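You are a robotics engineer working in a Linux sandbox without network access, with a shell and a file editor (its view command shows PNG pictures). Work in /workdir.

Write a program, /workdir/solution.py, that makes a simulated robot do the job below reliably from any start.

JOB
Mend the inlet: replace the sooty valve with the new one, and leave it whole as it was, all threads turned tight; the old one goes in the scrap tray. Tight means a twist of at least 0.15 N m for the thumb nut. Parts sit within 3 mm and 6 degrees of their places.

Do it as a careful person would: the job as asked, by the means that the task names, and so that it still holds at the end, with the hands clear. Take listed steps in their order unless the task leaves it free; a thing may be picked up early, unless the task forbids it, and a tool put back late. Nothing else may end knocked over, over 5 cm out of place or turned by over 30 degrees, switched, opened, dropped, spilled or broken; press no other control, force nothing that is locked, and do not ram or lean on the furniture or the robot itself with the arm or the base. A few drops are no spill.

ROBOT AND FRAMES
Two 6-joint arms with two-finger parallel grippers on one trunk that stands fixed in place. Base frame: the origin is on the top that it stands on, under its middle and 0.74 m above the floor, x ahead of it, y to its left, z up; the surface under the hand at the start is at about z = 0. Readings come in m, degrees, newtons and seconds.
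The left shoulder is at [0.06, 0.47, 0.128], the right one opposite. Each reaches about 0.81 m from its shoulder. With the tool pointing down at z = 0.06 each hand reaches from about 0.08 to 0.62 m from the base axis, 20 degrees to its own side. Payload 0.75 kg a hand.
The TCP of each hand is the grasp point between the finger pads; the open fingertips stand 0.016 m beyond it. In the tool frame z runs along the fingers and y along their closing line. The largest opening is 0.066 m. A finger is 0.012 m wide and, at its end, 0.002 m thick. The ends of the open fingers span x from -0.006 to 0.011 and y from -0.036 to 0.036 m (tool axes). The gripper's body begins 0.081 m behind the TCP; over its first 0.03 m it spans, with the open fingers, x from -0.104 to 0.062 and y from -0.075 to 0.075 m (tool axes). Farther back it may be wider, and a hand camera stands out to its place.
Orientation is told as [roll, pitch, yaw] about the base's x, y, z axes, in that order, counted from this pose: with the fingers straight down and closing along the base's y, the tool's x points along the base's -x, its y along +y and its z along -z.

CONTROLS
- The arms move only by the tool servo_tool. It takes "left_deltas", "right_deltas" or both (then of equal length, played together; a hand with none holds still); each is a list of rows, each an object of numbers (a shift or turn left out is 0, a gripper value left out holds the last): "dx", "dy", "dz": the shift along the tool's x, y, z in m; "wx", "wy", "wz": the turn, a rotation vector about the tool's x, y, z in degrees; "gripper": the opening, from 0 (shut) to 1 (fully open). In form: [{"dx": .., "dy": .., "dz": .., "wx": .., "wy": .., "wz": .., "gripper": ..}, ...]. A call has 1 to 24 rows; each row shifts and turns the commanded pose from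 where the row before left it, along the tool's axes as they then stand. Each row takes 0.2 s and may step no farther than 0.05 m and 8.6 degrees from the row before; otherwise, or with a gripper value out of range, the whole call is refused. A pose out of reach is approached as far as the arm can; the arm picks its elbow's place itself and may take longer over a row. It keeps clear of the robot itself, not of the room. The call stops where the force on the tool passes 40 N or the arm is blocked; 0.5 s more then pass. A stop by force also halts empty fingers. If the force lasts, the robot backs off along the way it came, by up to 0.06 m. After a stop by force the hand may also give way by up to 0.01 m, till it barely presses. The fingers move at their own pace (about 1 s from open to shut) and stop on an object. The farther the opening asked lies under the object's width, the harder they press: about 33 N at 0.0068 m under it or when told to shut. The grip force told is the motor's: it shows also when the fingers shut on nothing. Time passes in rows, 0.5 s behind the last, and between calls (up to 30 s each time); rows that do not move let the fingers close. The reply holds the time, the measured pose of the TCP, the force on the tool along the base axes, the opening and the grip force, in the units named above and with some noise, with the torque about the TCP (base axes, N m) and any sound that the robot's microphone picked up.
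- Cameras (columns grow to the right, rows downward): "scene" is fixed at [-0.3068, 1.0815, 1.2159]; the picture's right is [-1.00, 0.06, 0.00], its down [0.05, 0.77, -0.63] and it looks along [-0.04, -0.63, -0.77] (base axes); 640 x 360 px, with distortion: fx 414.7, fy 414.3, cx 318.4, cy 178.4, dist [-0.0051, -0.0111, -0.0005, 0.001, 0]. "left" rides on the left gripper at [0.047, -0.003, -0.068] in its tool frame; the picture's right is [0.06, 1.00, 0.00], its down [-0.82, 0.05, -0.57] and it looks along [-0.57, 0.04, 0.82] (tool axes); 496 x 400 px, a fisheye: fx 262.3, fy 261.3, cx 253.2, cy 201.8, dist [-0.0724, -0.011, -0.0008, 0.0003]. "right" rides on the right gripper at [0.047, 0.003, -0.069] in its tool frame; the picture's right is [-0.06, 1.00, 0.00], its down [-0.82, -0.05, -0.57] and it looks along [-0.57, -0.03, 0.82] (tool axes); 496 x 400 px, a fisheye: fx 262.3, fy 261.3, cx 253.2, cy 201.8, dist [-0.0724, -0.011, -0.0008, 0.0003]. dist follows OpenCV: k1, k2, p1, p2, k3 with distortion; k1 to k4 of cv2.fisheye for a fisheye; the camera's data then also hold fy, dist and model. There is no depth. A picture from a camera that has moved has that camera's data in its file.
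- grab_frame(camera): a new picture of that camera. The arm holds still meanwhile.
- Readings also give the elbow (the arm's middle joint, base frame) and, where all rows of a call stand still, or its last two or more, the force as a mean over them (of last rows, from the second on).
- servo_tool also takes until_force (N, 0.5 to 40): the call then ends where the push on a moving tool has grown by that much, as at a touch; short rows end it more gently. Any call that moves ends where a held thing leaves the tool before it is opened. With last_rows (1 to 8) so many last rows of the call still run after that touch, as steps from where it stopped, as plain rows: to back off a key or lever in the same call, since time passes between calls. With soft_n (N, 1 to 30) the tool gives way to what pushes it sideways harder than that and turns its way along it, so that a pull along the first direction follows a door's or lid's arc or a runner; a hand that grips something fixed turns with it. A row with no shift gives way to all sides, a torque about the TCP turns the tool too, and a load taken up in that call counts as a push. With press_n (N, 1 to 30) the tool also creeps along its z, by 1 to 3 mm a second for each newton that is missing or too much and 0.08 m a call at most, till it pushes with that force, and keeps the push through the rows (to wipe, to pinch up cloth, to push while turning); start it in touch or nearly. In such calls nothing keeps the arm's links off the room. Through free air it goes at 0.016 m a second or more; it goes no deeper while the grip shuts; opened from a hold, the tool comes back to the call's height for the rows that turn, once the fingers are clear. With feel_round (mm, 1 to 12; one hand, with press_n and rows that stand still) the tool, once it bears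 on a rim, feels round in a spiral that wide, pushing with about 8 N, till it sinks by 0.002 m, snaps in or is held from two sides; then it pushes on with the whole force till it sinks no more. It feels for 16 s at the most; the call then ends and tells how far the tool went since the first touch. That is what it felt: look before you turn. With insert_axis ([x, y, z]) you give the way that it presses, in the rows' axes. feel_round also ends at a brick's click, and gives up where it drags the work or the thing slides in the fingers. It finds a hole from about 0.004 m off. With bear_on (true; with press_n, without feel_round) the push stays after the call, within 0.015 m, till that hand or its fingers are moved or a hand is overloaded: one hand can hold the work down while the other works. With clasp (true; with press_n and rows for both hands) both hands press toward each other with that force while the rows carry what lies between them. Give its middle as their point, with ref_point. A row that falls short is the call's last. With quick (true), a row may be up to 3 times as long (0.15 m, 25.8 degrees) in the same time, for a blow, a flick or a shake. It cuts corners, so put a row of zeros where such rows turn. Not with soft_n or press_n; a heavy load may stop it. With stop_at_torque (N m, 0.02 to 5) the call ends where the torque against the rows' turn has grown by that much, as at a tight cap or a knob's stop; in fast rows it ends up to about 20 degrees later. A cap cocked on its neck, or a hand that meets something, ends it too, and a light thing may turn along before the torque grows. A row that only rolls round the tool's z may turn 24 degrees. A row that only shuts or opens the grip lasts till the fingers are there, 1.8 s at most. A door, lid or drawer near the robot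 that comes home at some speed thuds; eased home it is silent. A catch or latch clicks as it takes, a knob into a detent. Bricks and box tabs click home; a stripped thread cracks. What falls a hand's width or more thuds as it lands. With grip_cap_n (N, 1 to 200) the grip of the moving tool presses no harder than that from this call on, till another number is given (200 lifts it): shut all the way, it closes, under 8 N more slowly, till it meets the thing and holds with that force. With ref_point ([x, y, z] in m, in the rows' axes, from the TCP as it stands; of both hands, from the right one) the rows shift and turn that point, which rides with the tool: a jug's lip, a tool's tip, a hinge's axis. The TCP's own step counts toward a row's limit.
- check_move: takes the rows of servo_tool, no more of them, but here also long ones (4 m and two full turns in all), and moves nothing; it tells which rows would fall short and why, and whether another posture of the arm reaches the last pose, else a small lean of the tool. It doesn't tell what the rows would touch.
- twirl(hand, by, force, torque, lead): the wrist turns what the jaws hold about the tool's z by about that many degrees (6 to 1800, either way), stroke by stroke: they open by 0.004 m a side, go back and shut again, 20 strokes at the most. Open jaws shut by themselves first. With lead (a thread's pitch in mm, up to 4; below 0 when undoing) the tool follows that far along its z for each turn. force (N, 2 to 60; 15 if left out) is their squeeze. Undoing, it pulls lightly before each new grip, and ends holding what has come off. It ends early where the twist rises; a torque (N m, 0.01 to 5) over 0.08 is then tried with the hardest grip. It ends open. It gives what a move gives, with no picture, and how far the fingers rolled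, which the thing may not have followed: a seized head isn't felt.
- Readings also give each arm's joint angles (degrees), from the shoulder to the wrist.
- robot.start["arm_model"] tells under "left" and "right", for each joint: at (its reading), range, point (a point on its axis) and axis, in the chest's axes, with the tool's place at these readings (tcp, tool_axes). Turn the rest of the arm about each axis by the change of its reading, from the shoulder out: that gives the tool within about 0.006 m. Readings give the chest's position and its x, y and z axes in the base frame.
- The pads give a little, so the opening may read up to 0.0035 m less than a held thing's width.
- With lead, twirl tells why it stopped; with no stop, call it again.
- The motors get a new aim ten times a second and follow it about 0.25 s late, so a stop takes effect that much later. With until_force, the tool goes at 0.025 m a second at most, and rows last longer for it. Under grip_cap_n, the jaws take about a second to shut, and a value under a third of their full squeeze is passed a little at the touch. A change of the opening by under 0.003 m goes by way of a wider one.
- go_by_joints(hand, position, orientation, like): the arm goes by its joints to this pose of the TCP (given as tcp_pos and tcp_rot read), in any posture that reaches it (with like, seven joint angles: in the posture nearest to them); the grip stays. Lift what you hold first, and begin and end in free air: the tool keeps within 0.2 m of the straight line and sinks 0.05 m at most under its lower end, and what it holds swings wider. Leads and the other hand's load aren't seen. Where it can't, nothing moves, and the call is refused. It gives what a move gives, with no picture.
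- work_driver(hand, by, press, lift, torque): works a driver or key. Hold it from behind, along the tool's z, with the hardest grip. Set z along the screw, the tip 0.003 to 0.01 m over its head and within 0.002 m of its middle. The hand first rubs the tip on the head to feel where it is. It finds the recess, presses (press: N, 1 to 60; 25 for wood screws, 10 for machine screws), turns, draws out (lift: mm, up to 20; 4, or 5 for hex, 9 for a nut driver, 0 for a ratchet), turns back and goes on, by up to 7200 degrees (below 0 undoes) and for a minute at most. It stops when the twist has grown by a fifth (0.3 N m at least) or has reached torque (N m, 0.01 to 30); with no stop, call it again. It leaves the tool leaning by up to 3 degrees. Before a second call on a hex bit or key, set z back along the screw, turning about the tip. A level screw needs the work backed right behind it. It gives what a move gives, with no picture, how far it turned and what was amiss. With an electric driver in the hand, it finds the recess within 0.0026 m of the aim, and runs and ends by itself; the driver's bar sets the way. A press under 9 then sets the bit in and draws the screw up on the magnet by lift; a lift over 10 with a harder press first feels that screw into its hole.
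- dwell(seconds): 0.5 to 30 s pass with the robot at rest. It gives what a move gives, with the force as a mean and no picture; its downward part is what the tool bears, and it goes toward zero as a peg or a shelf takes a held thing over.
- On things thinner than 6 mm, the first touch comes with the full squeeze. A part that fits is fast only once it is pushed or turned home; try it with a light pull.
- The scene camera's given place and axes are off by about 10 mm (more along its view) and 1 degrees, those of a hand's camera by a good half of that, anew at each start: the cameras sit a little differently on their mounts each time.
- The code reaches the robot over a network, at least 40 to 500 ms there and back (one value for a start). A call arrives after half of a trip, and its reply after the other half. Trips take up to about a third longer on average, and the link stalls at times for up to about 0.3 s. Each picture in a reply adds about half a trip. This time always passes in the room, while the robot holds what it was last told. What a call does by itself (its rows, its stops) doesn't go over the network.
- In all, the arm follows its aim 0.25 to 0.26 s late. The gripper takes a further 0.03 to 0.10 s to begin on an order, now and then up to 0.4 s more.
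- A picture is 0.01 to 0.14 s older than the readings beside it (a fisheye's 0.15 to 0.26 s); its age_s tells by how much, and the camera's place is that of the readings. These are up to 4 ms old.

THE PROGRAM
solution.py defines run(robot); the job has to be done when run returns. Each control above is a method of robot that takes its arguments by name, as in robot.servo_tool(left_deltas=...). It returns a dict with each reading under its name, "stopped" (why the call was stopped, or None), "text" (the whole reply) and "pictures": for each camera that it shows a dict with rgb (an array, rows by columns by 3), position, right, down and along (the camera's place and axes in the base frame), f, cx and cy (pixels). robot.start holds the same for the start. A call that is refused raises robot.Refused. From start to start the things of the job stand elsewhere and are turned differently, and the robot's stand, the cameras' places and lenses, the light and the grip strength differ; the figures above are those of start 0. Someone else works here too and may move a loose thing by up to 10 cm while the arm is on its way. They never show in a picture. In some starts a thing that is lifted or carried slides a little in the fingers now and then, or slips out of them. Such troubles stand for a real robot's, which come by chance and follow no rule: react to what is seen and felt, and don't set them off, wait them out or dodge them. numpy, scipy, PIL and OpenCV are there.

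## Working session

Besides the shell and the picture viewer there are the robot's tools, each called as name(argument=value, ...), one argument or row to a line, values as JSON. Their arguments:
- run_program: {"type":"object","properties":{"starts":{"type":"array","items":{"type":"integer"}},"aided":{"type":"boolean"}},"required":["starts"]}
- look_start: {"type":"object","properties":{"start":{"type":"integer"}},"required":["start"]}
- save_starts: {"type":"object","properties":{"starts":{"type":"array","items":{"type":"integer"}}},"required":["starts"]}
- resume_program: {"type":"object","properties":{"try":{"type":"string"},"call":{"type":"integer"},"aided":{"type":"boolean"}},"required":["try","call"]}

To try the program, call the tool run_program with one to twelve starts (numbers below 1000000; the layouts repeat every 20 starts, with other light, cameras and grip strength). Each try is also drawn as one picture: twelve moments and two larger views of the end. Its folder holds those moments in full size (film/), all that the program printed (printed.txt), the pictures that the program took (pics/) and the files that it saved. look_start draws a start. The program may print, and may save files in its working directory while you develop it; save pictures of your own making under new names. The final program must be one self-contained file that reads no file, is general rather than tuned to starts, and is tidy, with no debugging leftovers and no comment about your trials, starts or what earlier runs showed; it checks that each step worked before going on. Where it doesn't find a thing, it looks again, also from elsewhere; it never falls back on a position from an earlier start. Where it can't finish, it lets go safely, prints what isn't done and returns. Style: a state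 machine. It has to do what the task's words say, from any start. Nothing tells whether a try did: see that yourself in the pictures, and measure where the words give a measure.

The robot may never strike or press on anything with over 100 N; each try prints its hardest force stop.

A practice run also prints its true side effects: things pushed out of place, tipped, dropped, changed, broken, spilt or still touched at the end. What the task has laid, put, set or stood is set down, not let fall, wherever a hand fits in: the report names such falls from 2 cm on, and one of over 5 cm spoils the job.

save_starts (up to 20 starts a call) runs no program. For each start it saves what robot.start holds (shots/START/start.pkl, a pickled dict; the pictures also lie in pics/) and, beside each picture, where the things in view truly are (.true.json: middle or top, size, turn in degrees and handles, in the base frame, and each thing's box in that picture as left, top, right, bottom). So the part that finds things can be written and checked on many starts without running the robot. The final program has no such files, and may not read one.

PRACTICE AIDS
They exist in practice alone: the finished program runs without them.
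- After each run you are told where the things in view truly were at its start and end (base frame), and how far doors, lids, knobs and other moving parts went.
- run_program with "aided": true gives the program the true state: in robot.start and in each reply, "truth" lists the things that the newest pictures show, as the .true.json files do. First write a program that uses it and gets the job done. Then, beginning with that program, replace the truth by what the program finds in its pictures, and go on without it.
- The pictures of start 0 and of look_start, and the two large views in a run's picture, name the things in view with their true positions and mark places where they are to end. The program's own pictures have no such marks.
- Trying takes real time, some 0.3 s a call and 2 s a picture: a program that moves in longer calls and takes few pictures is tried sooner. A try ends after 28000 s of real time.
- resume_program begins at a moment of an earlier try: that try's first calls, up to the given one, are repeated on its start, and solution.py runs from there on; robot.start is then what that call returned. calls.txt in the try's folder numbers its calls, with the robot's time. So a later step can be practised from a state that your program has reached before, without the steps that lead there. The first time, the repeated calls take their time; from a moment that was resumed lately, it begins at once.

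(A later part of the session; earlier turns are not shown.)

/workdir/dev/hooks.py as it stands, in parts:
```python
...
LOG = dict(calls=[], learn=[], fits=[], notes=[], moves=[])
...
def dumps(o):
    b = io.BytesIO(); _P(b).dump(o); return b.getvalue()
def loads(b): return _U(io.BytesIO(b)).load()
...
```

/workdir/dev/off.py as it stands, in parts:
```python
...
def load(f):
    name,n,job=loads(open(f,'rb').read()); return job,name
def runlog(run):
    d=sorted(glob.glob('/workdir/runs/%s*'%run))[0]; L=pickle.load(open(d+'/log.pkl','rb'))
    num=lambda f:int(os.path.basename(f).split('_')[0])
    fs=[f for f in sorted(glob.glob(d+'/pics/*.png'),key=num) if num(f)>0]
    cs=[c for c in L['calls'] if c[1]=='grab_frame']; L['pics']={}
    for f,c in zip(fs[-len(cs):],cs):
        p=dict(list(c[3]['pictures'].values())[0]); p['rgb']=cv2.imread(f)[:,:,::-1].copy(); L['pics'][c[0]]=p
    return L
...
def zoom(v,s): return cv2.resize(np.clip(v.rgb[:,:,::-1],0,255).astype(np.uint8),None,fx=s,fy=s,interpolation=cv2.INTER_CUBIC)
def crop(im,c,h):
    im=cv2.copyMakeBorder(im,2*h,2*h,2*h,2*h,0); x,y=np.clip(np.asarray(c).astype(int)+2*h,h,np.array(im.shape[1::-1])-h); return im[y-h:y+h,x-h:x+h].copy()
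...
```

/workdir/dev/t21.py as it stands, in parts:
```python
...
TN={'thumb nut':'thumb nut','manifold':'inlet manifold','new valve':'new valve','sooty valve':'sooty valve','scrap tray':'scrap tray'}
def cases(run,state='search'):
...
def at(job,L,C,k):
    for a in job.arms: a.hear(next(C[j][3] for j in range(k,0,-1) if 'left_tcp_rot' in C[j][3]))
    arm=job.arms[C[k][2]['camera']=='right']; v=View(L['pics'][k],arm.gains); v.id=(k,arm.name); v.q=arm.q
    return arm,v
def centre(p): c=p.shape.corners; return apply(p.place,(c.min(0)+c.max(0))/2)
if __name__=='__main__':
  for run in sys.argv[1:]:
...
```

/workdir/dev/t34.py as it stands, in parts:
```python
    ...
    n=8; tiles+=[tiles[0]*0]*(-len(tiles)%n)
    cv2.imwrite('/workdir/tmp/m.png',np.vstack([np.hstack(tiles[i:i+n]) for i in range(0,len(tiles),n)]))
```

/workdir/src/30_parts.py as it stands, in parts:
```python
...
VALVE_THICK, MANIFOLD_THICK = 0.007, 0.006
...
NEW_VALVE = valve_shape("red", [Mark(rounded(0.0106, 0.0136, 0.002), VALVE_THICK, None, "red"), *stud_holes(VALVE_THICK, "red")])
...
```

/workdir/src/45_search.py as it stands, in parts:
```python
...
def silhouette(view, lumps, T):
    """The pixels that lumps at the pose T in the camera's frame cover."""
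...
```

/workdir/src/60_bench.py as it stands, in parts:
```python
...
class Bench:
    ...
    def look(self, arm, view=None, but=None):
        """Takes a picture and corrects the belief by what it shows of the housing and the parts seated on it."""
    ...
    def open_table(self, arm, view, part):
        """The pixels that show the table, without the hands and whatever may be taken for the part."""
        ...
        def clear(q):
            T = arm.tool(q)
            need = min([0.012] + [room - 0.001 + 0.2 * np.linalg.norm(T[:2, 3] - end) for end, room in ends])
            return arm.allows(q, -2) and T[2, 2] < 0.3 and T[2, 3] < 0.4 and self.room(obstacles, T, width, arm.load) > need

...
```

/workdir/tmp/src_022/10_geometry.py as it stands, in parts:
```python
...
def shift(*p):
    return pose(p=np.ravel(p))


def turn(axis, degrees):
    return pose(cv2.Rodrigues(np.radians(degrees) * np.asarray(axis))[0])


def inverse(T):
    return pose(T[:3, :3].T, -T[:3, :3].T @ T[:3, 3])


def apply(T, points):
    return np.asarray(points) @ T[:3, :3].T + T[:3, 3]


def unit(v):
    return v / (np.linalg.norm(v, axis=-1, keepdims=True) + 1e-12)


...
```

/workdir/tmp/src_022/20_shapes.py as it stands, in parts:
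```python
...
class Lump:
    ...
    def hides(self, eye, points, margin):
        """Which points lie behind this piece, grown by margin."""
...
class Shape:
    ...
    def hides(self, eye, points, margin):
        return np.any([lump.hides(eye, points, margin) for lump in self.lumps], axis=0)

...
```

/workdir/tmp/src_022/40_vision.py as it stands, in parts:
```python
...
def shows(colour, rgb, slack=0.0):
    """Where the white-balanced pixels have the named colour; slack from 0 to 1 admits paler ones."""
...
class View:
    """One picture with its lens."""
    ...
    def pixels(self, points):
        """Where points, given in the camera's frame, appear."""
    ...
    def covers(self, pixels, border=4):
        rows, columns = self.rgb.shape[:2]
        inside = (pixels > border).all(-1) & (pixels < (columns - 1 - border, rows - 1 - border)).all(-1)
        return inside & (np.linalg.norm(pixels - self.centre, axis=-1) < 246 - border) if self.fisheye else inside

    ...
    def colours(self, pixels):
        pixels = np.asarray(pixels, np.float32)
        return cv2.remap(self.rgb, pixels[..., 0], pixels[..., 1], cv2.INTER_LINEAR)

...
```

```bash
cd /workdir/dev; cat > t40.py <<'EOF'
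"""save search cases of a part; crops at the true place"""
from t21 import *
for run in sys.argv[1:]:
    for n,k,job,L,C,h in cases(run):
        part=next(p for p in job.parts if p.lost)
        if part is not job.manifold: continue
        arm,v=at(job,L,C,k); job.look(arm,v)
        tr=[(np.array(t['centre'])-h,t['tilt'],t['yaw']) for t in C[k][3]['truth'] if t['name']==TN[part.name] and 'centre' in t]
        if not tr or not v.covers(v.pixels(apply(inverse(arm.camera),tr[0][0]))): continue
        pickle.dump((run,k,dumps((job,job.arms.index(arm),job.parts.index(part))),L['pics'][k],tr[0]),open('/workdir/tmp/mancase_%s_%d.pkl'%(run,k),'wb'))
        for x in LOG.values(): x.clear()
EOF
cat > t41.py <<'EOF'
from t21 import *
def mancases(pat='*'):
    for f in sorted(glob.glob('/workdir/tmp/mancase_%s.pkl'%pat)):
        run,k,b,pic,tr=pickle.load(open(f,'rb')); job,ai,pi=loads(b); arm,part=job.arms[ai],job.parts[pi]
        v=View(pic,arm.gains); v.id=(k,arm.name); v.q=arm.q
        yield run,k,job,arm,part,v,tr
if __name__=='__main__':
    tiles=[]
    for pat in sys.argv[1:]:
      for i,(run,k,job,arm,part,v,tr) in enumerate(mancases(pat)):
        if i>=6: break
        if not i: print(run,tr)
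        px=v.pixels(apply(inverse(arm.camera),tr[0])); seen=job.open_table(arm,v,part)
        im=zoom(v,2); b=cv2.GaussianBlur(v.rgb,(0,0),.8)
        for m,col in ((seen,(0,0,255)),((shows('grey',b)&seen).astype(np.uint8),(0,255,0))):
            cv2.drawContours(im,cv2.findContours(cv2.resize(m,None,fx=2,fy=2,interpolation=cv2.INTER_NEAREST),cv2.RETR_LIST,cv2.CHAIN_APPROX_SIMPLE)[0],-1,col,1)
        t=crop(im,px*2,125); cv2.putText(t,'%s %d'%(run[-2:],k),(2,12),0,.45,(255,255,255),1); tiles.append(t)
    n=6; tiles+=[tiles[0]*0]*(-len(tiles)%n)
    cv2.imwrite('/workdir/tmp/m.png',np.vstack([np.hstack(tiles[i:i+n]) for i in range(0,len(tiles),n)]))
EOF
echo 024_start68 024_start72 024_start76 024_start69 | OMP_NUM_THREADS=1 xargs -P2 -n1 python3 t40.py; python3 t41.py '024_start68*' '024_start72*' '024_start76*'; grep -h DROP ../runs/024_start{68,72,76}/notes.txt
```

```text
024_start68 (array([0.158, 0.134, 0.037]), 60, -90.0)
024_start72 (array([-0.074, -0.012,  0.05 ]), 90, -90.0)
024_start76 (array([0.119, 0.094, 0.032]), 131, 106.0)
143 DROP manifold [30. 43. 152.]
232 DROP manifold [-3. -16. 146.]
145 DROP manifold [17. 47. 156.]
```

View /workdir/tmp/m.png

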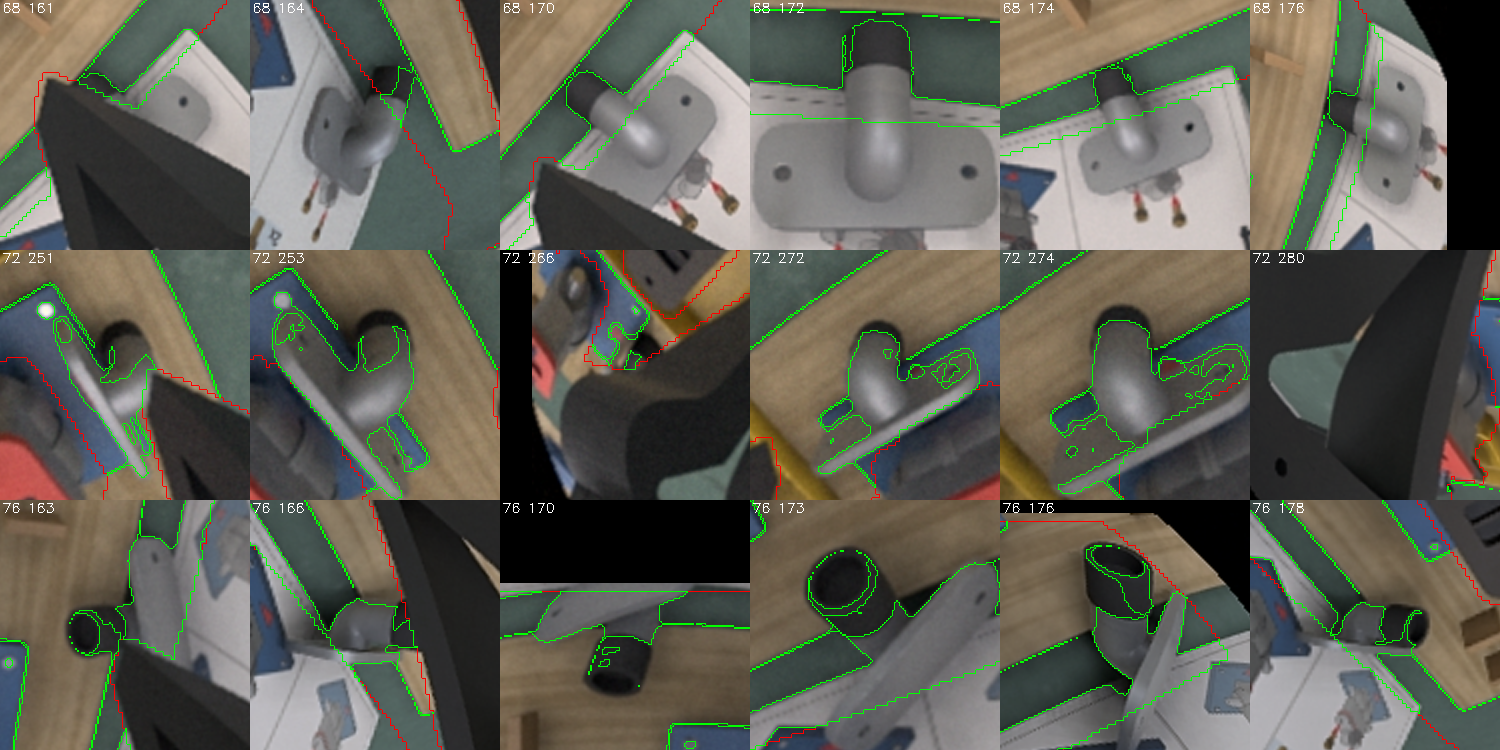

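```bash
cd /workdir; grep -vE "none at|  fit| fit " runs/024_start71/notes.txt | awk '$1>=255 && $1<=330' | cut -c1-135 | head -60; python3 dev/show.py 024_start71 290-325 -c 4 -s 0.75 -m 1 -n
```

```text
257 look r 108/113 corr [-0.1 -0.1 -0.3 -0.1 0. 0.] slid [0.1 -0.1 -0.1] at [-3 4 152]
257 == fit_manifold
257 plan manifold right g56 [-150. -158. 0.] to [-0. 0. 111.] cpu 0.8
260 look r 0/0 corr [0. 0. 0. 0. 0. 0.] slid [0. 0. 0.] at [-159 -156 69]
260 == rearrange
260 plan manifold left g56 [-150. 239. 0.] to [-0. 0. 111.] cpu 0.6
260 plan manifold left g60 [-184. -77. 1.] to [-150. 239. 0.] cpu 0.8
261 detour left 36 top 0.4 [-1. -22. 100. -4. 102. -2.] [-83. 55. 33. -16. 94. -82.] cpu 0.3
264 look l 21/23 corr [0.2 -0.2 -0.6 0. 0. 0.1] slid [0.1 0.1 -0.1] at [-179 -76 54]
270 close 0.0232 0.026
273 look l 8/10 corr [0. 0. 0. 0. 0. 0.] slid [0. 0. 0.] at [-195 -75 38]
273 hold 0.0224 [0.4 0. -3. 0. -0.2 0.]
273 detour left 35 top 0.32 [-83. 55. 37. -18. 90. -82.] [-73. 2. 127. -11. 64. -26.] cpu 3.8
276 look l 1/1 corr [0. 0. 0. 0. 0. 0.] slid [0. 0. 0.] at [-157 244 45]
276 hold 0.0224 [0.3 0. -3. -0.1 -0.1 0.]
282 TROUBLE the left arm was stopped: stopped in row 4 (left hand): the force on the tool passed its limit at 42 N (the readings are fr
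282 == recover
286 look l 6/6 corr [0. 0. 0. 0. 0. 0.] slid [0. 0. 0.] at [-157 245 61]
288 look l 0/0 corr [0. 0. 0. 0. 0. 0.] slid [0. 0. 0.] at [-151 236 40]
288 hold 0.022 [-1.2 0. -3.4 -0.3 4.5 -0.2]
294 TROUBLE the left arm was stopped: stopped in row 3 (left hand): the force on the tool passed its limit at 48 N (the readings are fr
294 == recover
298 look l 0/0 corr [0. 0. 0. 0. 0. 0.] slid [0. 0. 0.] at [-150 233 62]
300 look l 0/0 corr [0. 0. 0. 0. 0. 0.] slid [0. 0. 0.] at [-151 233 42]
300 hold 0.022 [-1.3 0. -3.3 -0.8 5.1 0.]
306 TROUBLE the left arm was stopped: stopped in row 3 (left hand): the force on the tool passed its limit at 48 N (the readings are fr
306 == recover
310 look l 0/0 corr [0. 0. 0. 0. 0. 0.] slid [0. 0. 0.] at [-151 234 63]
312 look l 0/0 corr [0. 0. 0. 0. 0. 0.] slid [0. 0. 0.] at [-150 235 42]
312 hold 0.022 [-1.4 -0.1 -3.3 -1.2 5.7 0.2]
319 TROUBLE the left arm was stopped: stopped in row 6 (left hand): the force on the tool passed its limit at 40 N (the readings are fr
319 == recover
323 look l 0/0 corr [0. 0. 0. 0. 0. 0.] slid [0. 0. 0.] at [-151 234 63]
325 look l 0/0 corr [0. 0. 0. 0. 0. 0.] slid [0. 0. 0.] at [-150 235 41]
325 hold 0.022 [-1.5 -0.1 -3.2 -1.5 6.5 0.3]
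```

View /workdir/runs/024_start71/film.png

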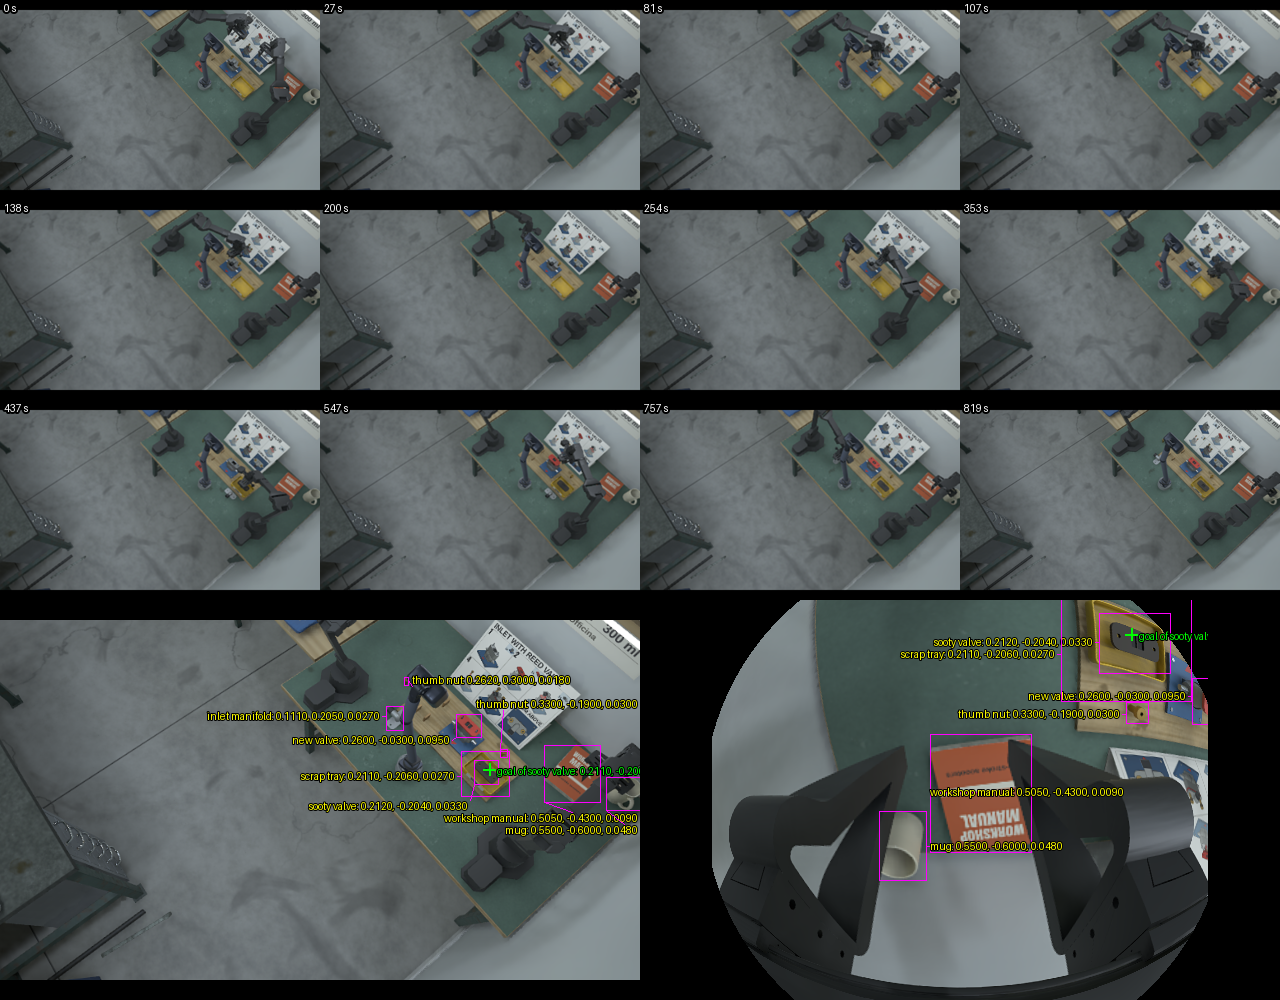

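```bash
cd /workdir; grep -vE "none at|  fit| fit |look|found.*False|== search" runs/024_start69/notes.txt | awk '$1>=140' | cut -c1-135 | head -90
```

```text
143 hold 0.0235 [-0.2 0. 0.3 -0.1 -0.1 0.]
144 DROP manifold [-29. 24. 159.]
146 TROUBLE dropped the manifold
146 == recover
151 == survey
183 found manifold True [-160.2 -1. 29.5 -42. 151.7 41.3]
183 == scrap_old
183 plan sooty valve right g57 [-0. -1. 104.] to [-48. -173. 37.] cpu 3.1
190 close 0.0456 0.046
194 hold 0.0452 [-0.3 -0.1 1. 0. 0.3 -0.1]
196 hold 0.0452 [-0.2 -0.1 1. 0.1 0.2 -0.1]
198 hold 0.0452 [-0.3 -0.1 1. 0.1 0.2 -0.1]
204 set down sooty valve [0. 0.7 -1.2 0.4 -0.1 0.2]
207 lies sooty valve [-0.1 1. -0.5 0.7 0. 0.3]
208 == fit_valve
208 plan new valve left g57 [-149. 72. 25.] to [-0. -1. 104.] cpu 1.2
212 plan new valve left g20 [-213. 113. 17.] right g56 [-101. 2. 128.] to [-0. -1. 104.] cpu 14.1
219 close 0.0095 0.007
222 hold 0.0065 [0.8 0.3 1.1 0.7 -2.1 0.1]
232 close 0.0456 0.046
237 hold 0.0452 [1. -0.1 -0.9 0.3 0.2 0.]
241 DROP new valve [-12. 13. 164.]
243 TROUBLE dropped the new valve
243 == recover
248 == survey
261 found new valve True [-101.2 -7.7 33.2 -120.3 7.6 126.4]
261 == fit_valve
261 plan new valve right g11 [-101. -8. 33.] left g56 [-21. 118. 128.] to [-0. -1. 104.] cpu 9.8
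267 close 0.0065 0.007
270 hold 0.0065 [0.6 -0.1 -0.4 0.3 -0.8 0.5]
278 close 0.0456 0.046
284 hold 0.0452 [0.8 0. -0.2 0. 0.1 0.2]
289 hold 0.0452 [1. 0. -0.3 0.1 0. 0.2]
291 hold 0.0452 [1.1 0.1 -0.3 0.4 0. 0.2]
296 over [-0.3 0.6 5.8 0. 0. 0.]
297 again -1.979687172439154
299 hold 0.0452 [1.1 0.1 -0.3 0.4 0. 0.1]
299 seen [0.5 -0.5 -5.4 -0.4 -0.2 0.] felt -4.8
301 home [-0.1 0.7 2.7 -0.3 -0.2 0.]
304 == fit_manifold
304 plan manifold left g109 [-160. -1. 29.] right g56 [-96. 143. 230.] to [-0. -1. 111.] cpu 9.1
311 close 0.0282 0.029
314 hold 0.0279 [0.6 0. 0.2 0. -0.5 0.2]
321 TROUBLE the manifold is not seen in the other hand
321 == recover
331 hold 0.0279 [0.7 -0.1 0.2 0. -0.7 0.2]
335 set down manifold [-0.6 0. 2.1 -0.1 -0.1 0.2]
338 lies manifold [-21.5 8.1 3.3 -12.2 -34.8 -1.3]
340 == survey
349 == fit_manifold
349 plan manifold left g2 [-169. 211. 33.] right g59 [-8. 132. 162.] to [-0. -0. 111.] cpu 8.8
354 close 0.0456 0.046
357 hold 0.0452 [-0.5 0. -0.6 0. 0.8 0.4]
368 close 0.0241 0.026
374 hold 0.0235 [0.6 -0.1 -2. 0.7 0.3 0.2]
376 hold 0.0235 [1.2 0. -1.6 0.4 -1.2 0.2]
379 hold 0.0235 [1.2 0. -1.6 0.4 -1.2 0.2]
385 over [0. 0.8 9.1 0.8 -0.4 0.2]
387 hold 0.0221 [-0.8 -0.2 -2.1 -0.7 22.1 -0.3]
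387 seen [0.4 1.9 9.9 -0.2 -23.5 0.6] felt 1.6
390 hold 0.0221 [-0.8 -0.2 -2.1 -0.6 22.2 -0.2]
396 over [-2.9 0.1 9.5 0.8 -0.3 0.4]
398 hold 0.0221 [-0.7 -0.1 -2.1 -0.5 22.2 -0.1]
398 seen [-2.3 0.6 9.7 1.7 -0.5 0.] felt 9.6
400 hold 0.0221 [-0.8 -0.1 -2.1 -0.6 22.3 -0.1]
406 over [-0.5 1.3 9.3 0.8 -0.3 0.2]
407 TROUBLE the right arm was stopped: stopped in row 10 (right hand): the force on the tool passed its limit at 40 N (the readings are
407 == recover
414 hold 0.0221 [-0.9 -0.1 -2. -0.5 22.3 0.]
418 set down manifold [0.4 2. -0.5 0.5 -0.2 -0.2]
421 lies manifold [2.9 4.3 1.4 -2.1 2.4 -0.3]
422 == survey
431 == fit_manifold
431 plan manifold right g57 [17. -326. 1.] to [0. 0. 111.] cpu 0.6
438 close 0.0235 0.026
441 hold 0.0231 [0.6 0. -0.6 -0.1 -0.1 -0.1]
444 hold 0.0231 [0.4 -0.2 -0.6 -0.4 0. -0.3]
447 hold 0.0231 [0.3 -0.2 -0.6 -0.5 0.1 -0.3]
453 over [-3.2 0.4 4.7 0.3 0.1 0.3]
455 hold 0.0224 [-0.5 -0.2 -2.4 -0.7 12.9 0.]
455 seen [0.9 0.6 10.3 0.6 -13. -0.3] felt 4.6
457 hold 0.0224 [-0.4 -0.1 -2.5 -0.7 12.9 -0.1]
463 over [0.7 -2.4 9. 0.6 -0.2 -0.5]
464 TROUBLE the right arm was stopped: stopped in row 4 (right hand): the force on the tool passed its limit at 40 N (the readings are 
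464 == recover
471 hold 0.0224 [-0.5 -0.1 -2.4 -0.6 13.1 0.1]
475 set down manifold [1.7 0.9 0.2 0.4 -0.5 -0.2]
478 lies manifold [4.1 5.8 1.2 0.7 2.1 -0.1]
479 == survey
488 == fit_manifold
```

```bash
cd /workdir; awk '$1>=259 && $1<=304' runs/024_start69/notes.txt | grep " fit new" | cut -c1-100; python3 dev/show.py 024_start69 261-304 -c 4 -s 0.78 -n
```

```text
261 fit new valve 28/48 moved [1.4 -2.2 -1.3 -0.6 -3.7 -6.8] tilt 76
261 fit new valve 28/43 moved [2.2 3.6 -1.5 -0.4 -7.2 -7.3] tilt 87
261 fit new valve 28/42 moved [3.2 -2.7 -2.6 -5.6 -6.4 7.2] tilt 87
261 fit new valve 23/39 moved [-1.5 2.4 2. -8.1 -3.5 7.] tilt 105
261 fit new valve 23/37 moved [0. 0.4 -0.2 0.4 0.1 0.1] tilt 93
264 fit new valve 28/64 moved [0.6 -2.7 1.5 -4.3 -0.2 1.1] tilt 88
264 fit new valve 31/47 moved [2.3 1.7 0.2 -0.3 4.7 7.8] tilt 85
264 fit new valve 27/60 moved [3.2 -1.1 0.4 0.1 0.4 -6.1] tilt 80
264 fit new valve 13/29 moved [-3.3 1.1 -0.3 -0.1 6.6 9.8] tilt 104
264 fit new valve 11/56 moved [0.5 -2.3 -1.9 0.8 6.3 -5.3] tilt 104
264 fit new valve 18/34 moved [6.5 1.3 -2.1 -0.9 -16.2 -6.2] tilt 94
264 fit new valve 31/69 moved [4.8 3. -1.7 0.8 5.4 -4.4] tilt 85
264 fit new valve 30/48 moved [2.5 1.9 0.9 -7.9 -14.3 9.3] tilt 94
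264 fit new valve 37/54 moved [-0.1 -0.7 -0.4 0.7 0.9 0.] tilt 94
270 fit new valve 68/80 moved [0.5 -0.4 -0.6 0.8 -0.3 -0.5] tilt 95
270 fit new valve 60/67 moved [0.5 -0.5 -0.4 0.5 -0.5 -0.6] tilt 95
274 fit new valve 109/168 moved [2. 1.1 1.2 0.4 0. 0.] tilt 51
276 fit new valve 118/189 moved [-0.1 0.6 0.2 -0.1 0.1 0.2] tilt 51
284 fit new valve 143/235 moved [0.1 0.3 0.2 0.1 -0.2 -0.1] tilt 51
284 fit new valve 144/236 moved [0.1 0.3 0.2 0. -0.2 -0.1] tilt 51
284 fit new valve 143/235 moved [0.1 0.3 0.2 0.1 -0.2 -0.1] tilt 51
284 fit new valve 145/237 moved [0.1 0.3 0.2 0.1 -0.2 -0.1] tilt 51
284 fit new valve 160/253 moved [0.1 0.3 0.2 0.1 -0.2 -0.1] tilt 51
284 fit new valve 143/235 moved [0.1 0.3 0.2 0.1 -0.2 -0.1] tilt 51
284 fit new valve 143/234 moved [0.1 0.3 0.2 0. -0.2 -0.1] tilt 51
284 fit new valve 142/234 moved [0.1 0.3 0.2 0.1 -0.2 -0.1] tilt 51
284 fit new valve 143/235 moved [0.1 0.3 0.2 0.1 -0.2 -0.1] tilt 51
284 fit new valve 160/253 moved [0.1 0.3 0.2 0.1 -0.2 -0.1] tilt 51
284 fit new valve 145/237 moved [0.1 0.3 0.2 0.1 -0.2 -0.1] tilt 51
284 fit new valve 144/235 moved [0.1 0.3 0.2 0.1 -0.2 0.] tilt 51
284 fit new valve 145/236 moved [0.1 0.3 0.2 0.1 -0.2 0.] tilt 51
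284 fit new valve 159/252 moved [0.1 0.3 0.2 0.1 -0.2 -0.1] tilt 51
284 fit new valve 143/235 moved [0.1 0.3 0.2 0.1 -0.2 -0.1] tilt 51
284 fit new valve 143/238 moved [0.1 0.3 0.2 0. -0.2 0.] tilt 51
284 fit new valve 147/239 moved [0.1 0.3 0.2 0.1 -0.2 -0.1] tilt 51
284 fit new valve 139/231 moved [0.1 0.3 0.2 0.1 -0.2 -0.1] tilt 51
284 fit new valve 158/251 moved [0.1 0.3 0.2 0.1 -0.2 -0.1] tilt 51
284 fit new valve 155/249 moved [0.1 0.3 0.2 0.1 -0.2 -0.1] tilt 51
284 fit new valve 141/233 moved [0.1 0.3 0.2 0.1 -0.2 -0.1] tilt 51
289 fit new valve 144/234 moved [0. 0.2 0.1 -0.1 0. 0.] tilt 0
289 fit new valve 145/235 moved [0. 0.2 0.1 -0.1 0. 0.] tilt 0
289 fit new valve 144/234 moved [0. 0.2 0.1 -0.1 0.1 0.] tilt 0
289 fit new valve 148/238 moved [0. 0.2 0.1 -0.1 0.1 0.] tilt 0
289 fit new valve 162/253 moved [0. 0.2 0.1 -0.1 0.1 0.] tilt 0
289 fit new valve 144/235 moved [0. 0.2 0.1 -0.1 0. 0.] tilt 0
289 fit new valve 144/234 moved [0. 0.2 0.1 -0.1 0.1 0.] tilt 0
289 fit new valve 144/234 moved [0. 0.2 0.1 -0.1 0. 0.] tilt 0
289 fit new valve 125/217 moved [0. 0.2 0.1 -0.1 0.3 0.] tilt 0
289 fit new valve 162/253 moved [0. 0.2 0.1 -0.1 0.1 0.] tilt 0
289 fit new valve 145/236 moved [0. 0.2 0.1 -0.1 0. 0.] tilt 0
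289 fit new valve 143/229 moved [0. 0.2 0.1 -0.1 0.1 0.] tilt 0
289 fit new valve 146/226 moved [0. 0.2 0.1 -0.1 0.1 0.] tilt 0
289 fit new valve 161/252 moved [0. 0.2 0.1 -0.1 0.1 0.] tilt 0
289 fit new valve 141/232 moved [0. 0.2 0.1 -0.1 0. 0.] tilt 0
289 fit new valve 149/239 moved [0. 0.2 0.1 -0.1 0.1 0.] tilt 0
289 fit new valve 125/217 moved [0. 0.2 0.1 -0.1 0.3 0.] tilt 0
289 fit new valve 146/236 moved [0. 0.2 0.1 -0.1 0.2 0.] tilt 0
289 fit new valve 141/231 moved [0. 0.2 0.1 -0.1 0.1 0.] tilt 0
291 fit new valve 144/235 moved [0. 0. 0. 0. 0.3 0.] tilt 0
291 fit new valve 144/235 moved [0. 0. 0. 0. 0.3 0.] tilt 0
291 fit new valve 143/234 moved [0. 0. 0. 0. 0.3 0.] tilt 0
291 fit new valve 147/238 moved [0. 0. 0. 0. 0.3 0.] tilt 0
291 fit new valve 161/253 moved [0. 0. 0. 0. 0.3 0.] tilt 0
291 fit new valve 143/235 moved [0. 0. 0. 0. 0.3 0.] tilt 0
291 fit new valve 143/234 moved [0. 0. 0. 0. 0.3 0.] tilt 0
291 fit new valve 130/220 moved [0. 0. 0. 0. 0.3 0.] tilt 0
291 fit new valve 128/219 moved [0. 0. 0. 0. 0.3 0.] tilt 0
291 fit new valve 161/253 moved [0. 0. 0. 0. 0.3 0.] tilt 0
291 fit new valve 146/238 moved [0. 0. 0. 0. 0.2 0.] tilt 0
291 fit new valve 143/228 moved [0. 0. 0. 0. 0.3 0.] tilt 0
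291 fit new valve 141/226 moved [0. 0. 0. 0. 0.3 0.] tilt 0
291 fit new valve 160/252 moved [0. 0. 0. 0. 0.3 0.] tilt 0
291 fit new valve 139/231 moved [0. 0. 0. 0. 0.3 0.] tilt 0
291 fit new valve 148/236 moved [0. 0. 0. 0. 0.2 0.] tilt 0
291 fit new valve 130/221 moved [0. 0. 0. 0. 0.2 0.] tilt 0
291 fit new valve 142/232 moved [0. 0. 0. 0. 0.3 0.] tilt 0
291 fit new valve 142/233 moved [0. 0. 0. 0. 0.3 0.] tilt 0
299 fit new valve 143/234 moved [0. 0. 0. 0. 0. 0.] tilt 0
299 fit new valve 143/234 moved [0. 0. 0. 0. 0. 0.] tilt 0
299 fit new valve 124/208 moved [0. 0. 0. 0. 0. 0.] tilt 0
299 fit new valve 123/206 moved [0. 0. 0. 0. 0. 0.] tilt 0
299 fit new valve 161/253 moved [0. 0. 0. 0. 0. 0.] tilt 0
299 fit new valve 139/231 moved [0. 0. 0. 0. 0. 0.] tilt 0
299 fit new valve 142/230 moved [0. 0. 0. 0. 0. 0.] tilt 0
299 fit new valve 124/215 moved [0. 0. 0. 0. 0. 0.] tilt 0
299 fit new valve 142/234 moved [0. 0. 0. 0. 0. 0.] tilt 0
299 fit new valve 144/236 moved [0. 0. 0. 0. 0. 0.] tilt 0
299 fit new valve 139/223 moved [0. 0. 0. 0. 0. 0.] tilt 0
299 fit new valve 141/225 moved [0. 0. 0. 0. 0. 0.] tilt 0
299 fit new valve 161/247 moved [0. 0. 0. 0. 0. 0.] tilt 0
299 fit new valve 139/231 moved [0. 0. 0. 0. 0. 0.] tilt 0
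299 fit new valve 143/225 moved [0. 0. 0. 0.1 0. 0.] tilt 0
299 fit new valve 119/202 moved [0. 0. 0. 0. 0. 0.] tilt 0
299 fit new valve 122/202 moved [0. 0. -0.1 0.2 -0.2 0.] tilt 0
304 fit new valve 98/150 moved [0.2 0.6 -0.2 0.1 0.1 -0.2] tilt 0
304 fit new valve 98/150 moved [0.2 0.6 -0.2 0.1 0.1 -0.2] tilt 0
304 fit new valve 90/142 moved [0.1 0.7 0. -12. 2.4 0.3] tilt 3
304 fit new valve 88/154 moved [0.1 0.5 0.1 12.2 1. -0.4] tilt 2
304 fit new valve 93/159 moved [-0.2 0.6 2.5 0.3 -4.8 -0.1] tilt 13
304 fit new valve 91/161 moved [0.7 0.5 2.1 -0.3 2.8 -0.3] tilt 15
304 fit new valve 99/153 moved [0.2 0.6 -8.1 0.2 0.3 -0.1] tilt 0
304 fit new valve 63/167 moved [1. 1. -1.8 -6. 1.4 -0.9] tilt 8
304 fit new valve 61/174 moved [1.2 0.4 0. 1.3 2.6 1.2] tilt 13
304 fit new valve 86/161 moved [-0.2 0.6 -3. 0.2 0.9 -0.1] tilt 19
304 fit new valve 88/164 moved [0.6 0.5 -5.2 -0.2 0. -0.3] tilt 18
304 fit new valve 59/191 moved [2.4 0.4 -1.5 -0.2 -1.1 0.] tilt 1
304 fit new valve 61/176 moved [2.3 2. -1.3 1.2 0.8 -1.9] tilt 15
304 fit new valve 61/181 moved [1.8 0.6 -2.3 -1.7 5.2 0.9] tilt 17
304 fit new valve 59/187 moved [1.2 0.5 -1.4 1.1 0. -0.1] tilt 18
304 fit new valve 42/190 moved [-1. -0.1 -2.3 -3.6 -1.5 -4.1] tilt 20
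304 fit new valve 31/201 moved [0.9 0.1 -2.1 -0.9 0.8 -0.5] tilt 1
304 fit new valve 28/197 moved [0.5 1.2 1. -1.6 -1.2 0.6] tilt 12
304 fit new valve 39/203 moved [0.8 0.2 -0.8 0.1 -0.6 -1.5] tilt 14
304 fit new valve 35/196 moved [0. 0.1 -2.5 -1.4 0.9 -1.7] tilt 19
304 fit new valve 34/203 moved [-0.8 0.1 -1.7 -0.3 0. -1.2] tilt 18
304 fit new valve 106/162 moved [-0.6 -4. -5.5 -4.4 -14.4 -0.1] tilt 0
304 fit new valve 88/163 moved [0.7 2.7 -2.6 -13. -0.7 1.3] tilt 20
304 fit new valve 90/184 moved [-0.7 2. 11.7 3.3 -8.2 0.8] tilt 43
304 fit new valve 95/150 moved [-0.9 0.5 -8.6 5.6 15.2 -1.] tilt 0
304 fit new valve 91/167 moved [0.5 -0.2 -4.5 -7.4 0.5 -6.3] tilt 21
304 fit new valve 60/176 moved [-2.8 -0.3 -1.9 0.3 4. -4.9] tilt 14
304 fit new valve 104/158 moved [-2.3 -0.6 -6.7 2.8 2.8 -2.7] tilt 0
304 fit new valve 78/168 moved [-0.3 4.5 6.1 -5.5 12.9 4.9] tilt 31
304 fit new valve 79/182 moved [-0.6 2. 4.7 3.1 7.6 -1.2] tilt 37
304 fit new valve 107/165 moved [-0.8 -5.3 -8.2 0.3 7.2 2.6] tilt 0
304 fit new valve 76/175 moved [2.4 3.8 14.4 -4.8 -13.9 -0.2] tilt 36
304 fit new valve 87/171 moved [2.7 0.3 -2.8 -1.3 -9.5 -0.9] tilt 25
304 fit new valve 75/158 moved [-1.8 0.3 -3.3 -4.5 15.4 -7.2] tilt 25
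304 fit new valve 88/188 moved [-0.4 4.2 10.3 -6.4 -9.6 -5.1] tilt 44
304 fit new valve 98/145 moved [0. -6. 3.3 -0.2 -24.9 -1.8] tilt 1
304 fit new valve 43/162 moved [2.1 -2.6 -5.1 -11.7 7.4 3.5] tilt 16
```

View /workdir/tmp/m.png

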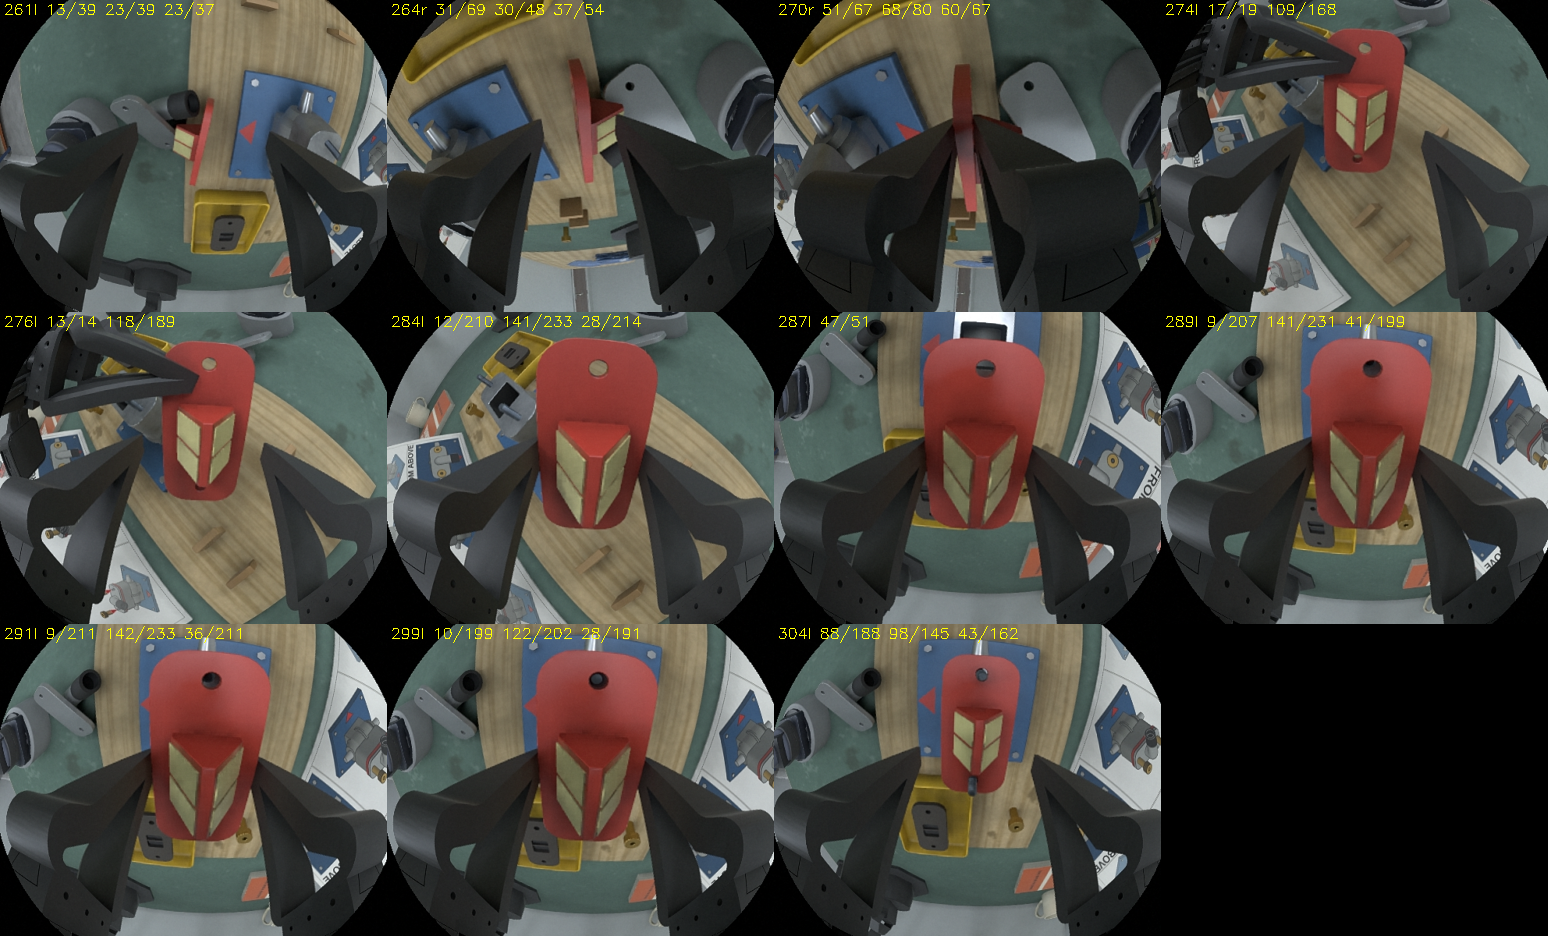

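```bash
cd /workdir/dev; cat > t42.py <<'EOF'
"""collect best new-valve fits per picture"""
from t21 import *
out=[]
for d in sorted(glob.glob('/workdir/runs/02[1234]_*'))[int(sys.argv[1])::2]:
    run=os.path.basename(d); L=runlog(run); by={}; C={c[0]:c for c in L['calls']}
    for f in L['fits']:
        if f.get('part')=='new valve' and f.get('sound'): by.setdefault(f['id'][0],[]).append(f)
    for k,F in by.items():
        f=max(F,key=lambda f:f['score']*f['good']/f['sought']); p=L['pics'][k]; cam=C[k][2]['camera']
        r=next(C[j][3] for j in range(k,0,-1) if 'left_tcp_rot' in C[j][3])
        tr=[t for t in C[k][3].get('truth',[]) if t['name']=='new valve']
        out.append((run,k,f['T'],f['good'],f['sought'],f['gains'],p,r[cam+'_grip_width'],tr[0] if tr else None))
pickle.dump(out,open('/workdir/tmp/valves%s.pkl'%sys.argv[1],'wb')); print(len(out))
EOF
(OMP_NUM_THREADS=1 python3 t42.py 0 &  OMP_NUM_THREADS=1 python3 t42.py 1; wait); cat > t43.py <<'EOF'
from off import *
V=[x for i in (0,1) for x in pickle.load(open('/workdir/tmp/valves%d.pkl'%i,'rb'))]
FLIP=shift(0,0,VALVE_THICK/2)@turn(X,180)@shift(0,0,-VALVE_THICK/2)
if __name__=='__main__':
    rows=[]
    for run,k,T,good,sought,gains,p,w,tr in V:
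        v=View(p,gains); eye=inverse(T)[:3,3]
        if run=='024_start69' and k>=261: T=T@FLIP; eye=inverse(T)[:3,3]
        for s in (1,-1):
            n=unit(np.array([s*.026,0,-.011]))
            P=np.array([(s*(0.013-0.011*t),y,-0.026*t) for t in (.3,.5,.7) for y in (-.01,-.005,.005,.01)])
            if unit(eye-P[0])@n>.45 and not NEW_VALVE.lumps[0].hides(eye,P,.001).any() and np.linalg.norm(eye)<.2:
                px=v.pixels(apply(T,P))
                if v.covers(px).all():
                    c=np.median(v.colours(px[None])[0],0); f=c/(c.sum()+15); rows.append((int(run[-2:]),k,c.sum(),f[0]-f[1],f[1]-f[2]))
    A=np.array(rows); print(len(A)); print(A[::max(1,len(A)//30)].round(3))
EOF
python3 t43.py
```

```text
295
317
60
[[ 13.    191.    335.109   0.023   0.097]
 [ 22.    241.    342.874   0.021   0.093]
 [ 22.    293.    116.254   0.016   0.022]
 [ 41.    186.    528.989   0.017   0.09 ]
 [ 43.    196.    283.777   0.033   0.106]
 [ 47.    205.    488.137   0.015   0.091]
 [ 51.    190.    253.44    0.034   0.096]
 [ 53.    185.    252.741   0.027   0.092]
 [ 55.    217.    237.73    0.035   0.108]
 [ 59.    200.    391.312   0.026   0.093]
 [ 61.    187.    318.556   0.033   0.103]
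 [ 63.    207.    309.19    0.032   0.106]
 [ 65.    218.    529.05    0.03    0.095]
 [ 67.    174.    384.665   0.023   0.095]
 [ 69.    212.    222.946   0.019   0.108]
 [ 69.    270.     91.284   0.018   0.042]
 [ 71.    196.    104.96    0.026   0.001]
 [ 73.    286.    419.043   0.019   0.093]
 [ 18.    241.    327.508   0.011   0.097]
 [ 23.    220.    353.752   0.023   0.094]
 [ 23.    248.    325.107   0.014   0.096]
 [ 30.    333.    288.901   0.028   0.097]
 [ 42.    228.    273.504   0.019   0.092]
 [ 50.    209.    338.666   0.018   0.098]
 [ 52.    183.    292.472   0.023   0.091]
 [ 56.    203.     79.694   0.04    0.004]
 [ 62.    213.    293.767   0.024   0.098]
 [ 62.    258.    117.091   0.041  -0.011]
 [ 70.    254.    397.723   0.02    0.091]
 [ 72.    192.    408.992   0.029   0.1  ]]
```

```bash
cd /workdir/dev; cat > t44.py <<'EOF'
from t43 import *
rows=[]
for run,k,T,good,sought,gains,p,w,tr in V:
    v=View(p,gains); rgb=cv2.GaussianBlur(v.rgb,(0,0),.8); tot=rgb.sum(-1); r,g,b=np.moveaxis(rgb,-1,0)/(tot+15)
    pet=(abs(r-g-.02)<.02)&(g-b>.075); e=[]
    for TT in (T,T@FLIP):
        cage=silhouette(v,NEW_VALVE.lumps[1:],TT)>0; n=cage.sum()
        if inverse(TT)[2,3]>0: cage&=silhouette(v,NEW_VALVE.lumps[:1],TT)==0
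        e.append((cage&pet).sum()/max(n,1))
    rows.append((int(run[-2:]),k,*e,good/sought,w,np.degrees(np.arcsin(unit(inverse(T)[:3,3])[2])),np.linalg.norm(T[:3,3])))
A=np.array(rows); d=A[:,3]-A[:,2]
print(A[np.argsort(-d)[:32]].round(2))
H=A[(abs(A[:,5]-.0452)<.002)&~((A[:,0]==69)&(A[:,1]>260))]; print(len(H),np.sort(H[:,4])[:12].round(2),H[:,3].max())
S=A[abs(A[:,6])<25]; print(len(S),np.percentile(S[:,2],[10,25,50,75]).round(2))
EOF
python3 t44.py
```

```text
[[ 69.   274.     0.     0.41   0.65   0.06  70.08   0.13]
 [ 69.   304.     0.     0.4    0.65   0.06  69.38   0.14]
 [ 69.   276.     0.     0.39   0.62   0.06  66.5    0.12]
 [ 42.    16.     0.     0.36   0.76   0.07   1.98   0.3 ]
 [ 69.   284.     0.     0.33   0.63   0.05  60.62   0.09]
 [ 69.   261.     0.     0.29   0.65   0.07   8.09   0.22]
 [ 69.   299.     0.     0.28   0.65   0.05  60.78   0.09]
 [ 69.   289.     0.     0.26   0.64   0.05  60.81   0.09]
 [ 69.   291.     0.     0.26   0.64   0.05  60.8    0.09]
 [ 69.   264.     0.     0.21   0.69   0.03  -1.33   0.15]
 [ 76.    19.     0.     0.08   1.     0.07 -33.31   0.28]
 [ 44.    16.     0.     0.07   0.96   0.07 -29.15   0.31]
 [ 53.   261.     0.     0.     0.8    0.05  38.51   0.09]
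 [ 46.   241.     0.     0.     0.84   0.05  48.21   0.09]
 [ 51.   224.     0.     0.     0.89   0.05  42.2    0.1 ]
 [ 54.   201.     0.     0.     0.82   0.05  47.63   0.1 ]
 [ 54.   209.     0.     0.     0.88   0.05  47.65   0.1 ]
 [ 57.   214.     0.     0.     0.84   0.05  48.     0.09]
 [ 45.   189.     0.     0.     0.78   0.05  49.98   0.09]
 [ 70.   271.     0.     0.     0.65   0.04  32.92   0.09]
 [ 46.   234.     0.     0.     0.86   0.05  48.12   0.09]
 [ 45.   199.     0.     0.     0.86   0.05  50.07   0.09]
 [ 45.   191.     0.     0.     0.83   0.05  49.96   0.09]
 [ 57.   195.     0.     0.     0.84   0.05  47.85   0.09]
 [ 57.   197.     0.     0.     0.83   0.05  47.83   0.09]
 [ 57.   207.     0.     0.     0.84   0.05  47.87   0.09]
 [ 46.   236.     0.     0.     0.86   0.05  48.06   0.09]
 [ 54.   199.     0.     0.     0.82   0.05  47.6    0.1 ]
 [ 57.   205.     0.     0.     0.85   0.05  47.9    0.09]
 [ 74.   239.     0.     0.     0.87   0.05  48.31   0.1 ]
 [ 18.   278.     0.     0.     0.87   0.05  47.57   0.08]
 [ 53.   255.     0.     0.     0.81   0.05  38.55   0.09]]
282 [0.57 0.58 0.59 0.59 0.59 0.65 0.69 0.7  0.71 0.73 0.73 0.74] 0.0034129692832764505
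100 [0.   0.01 0.28 0.45]
```

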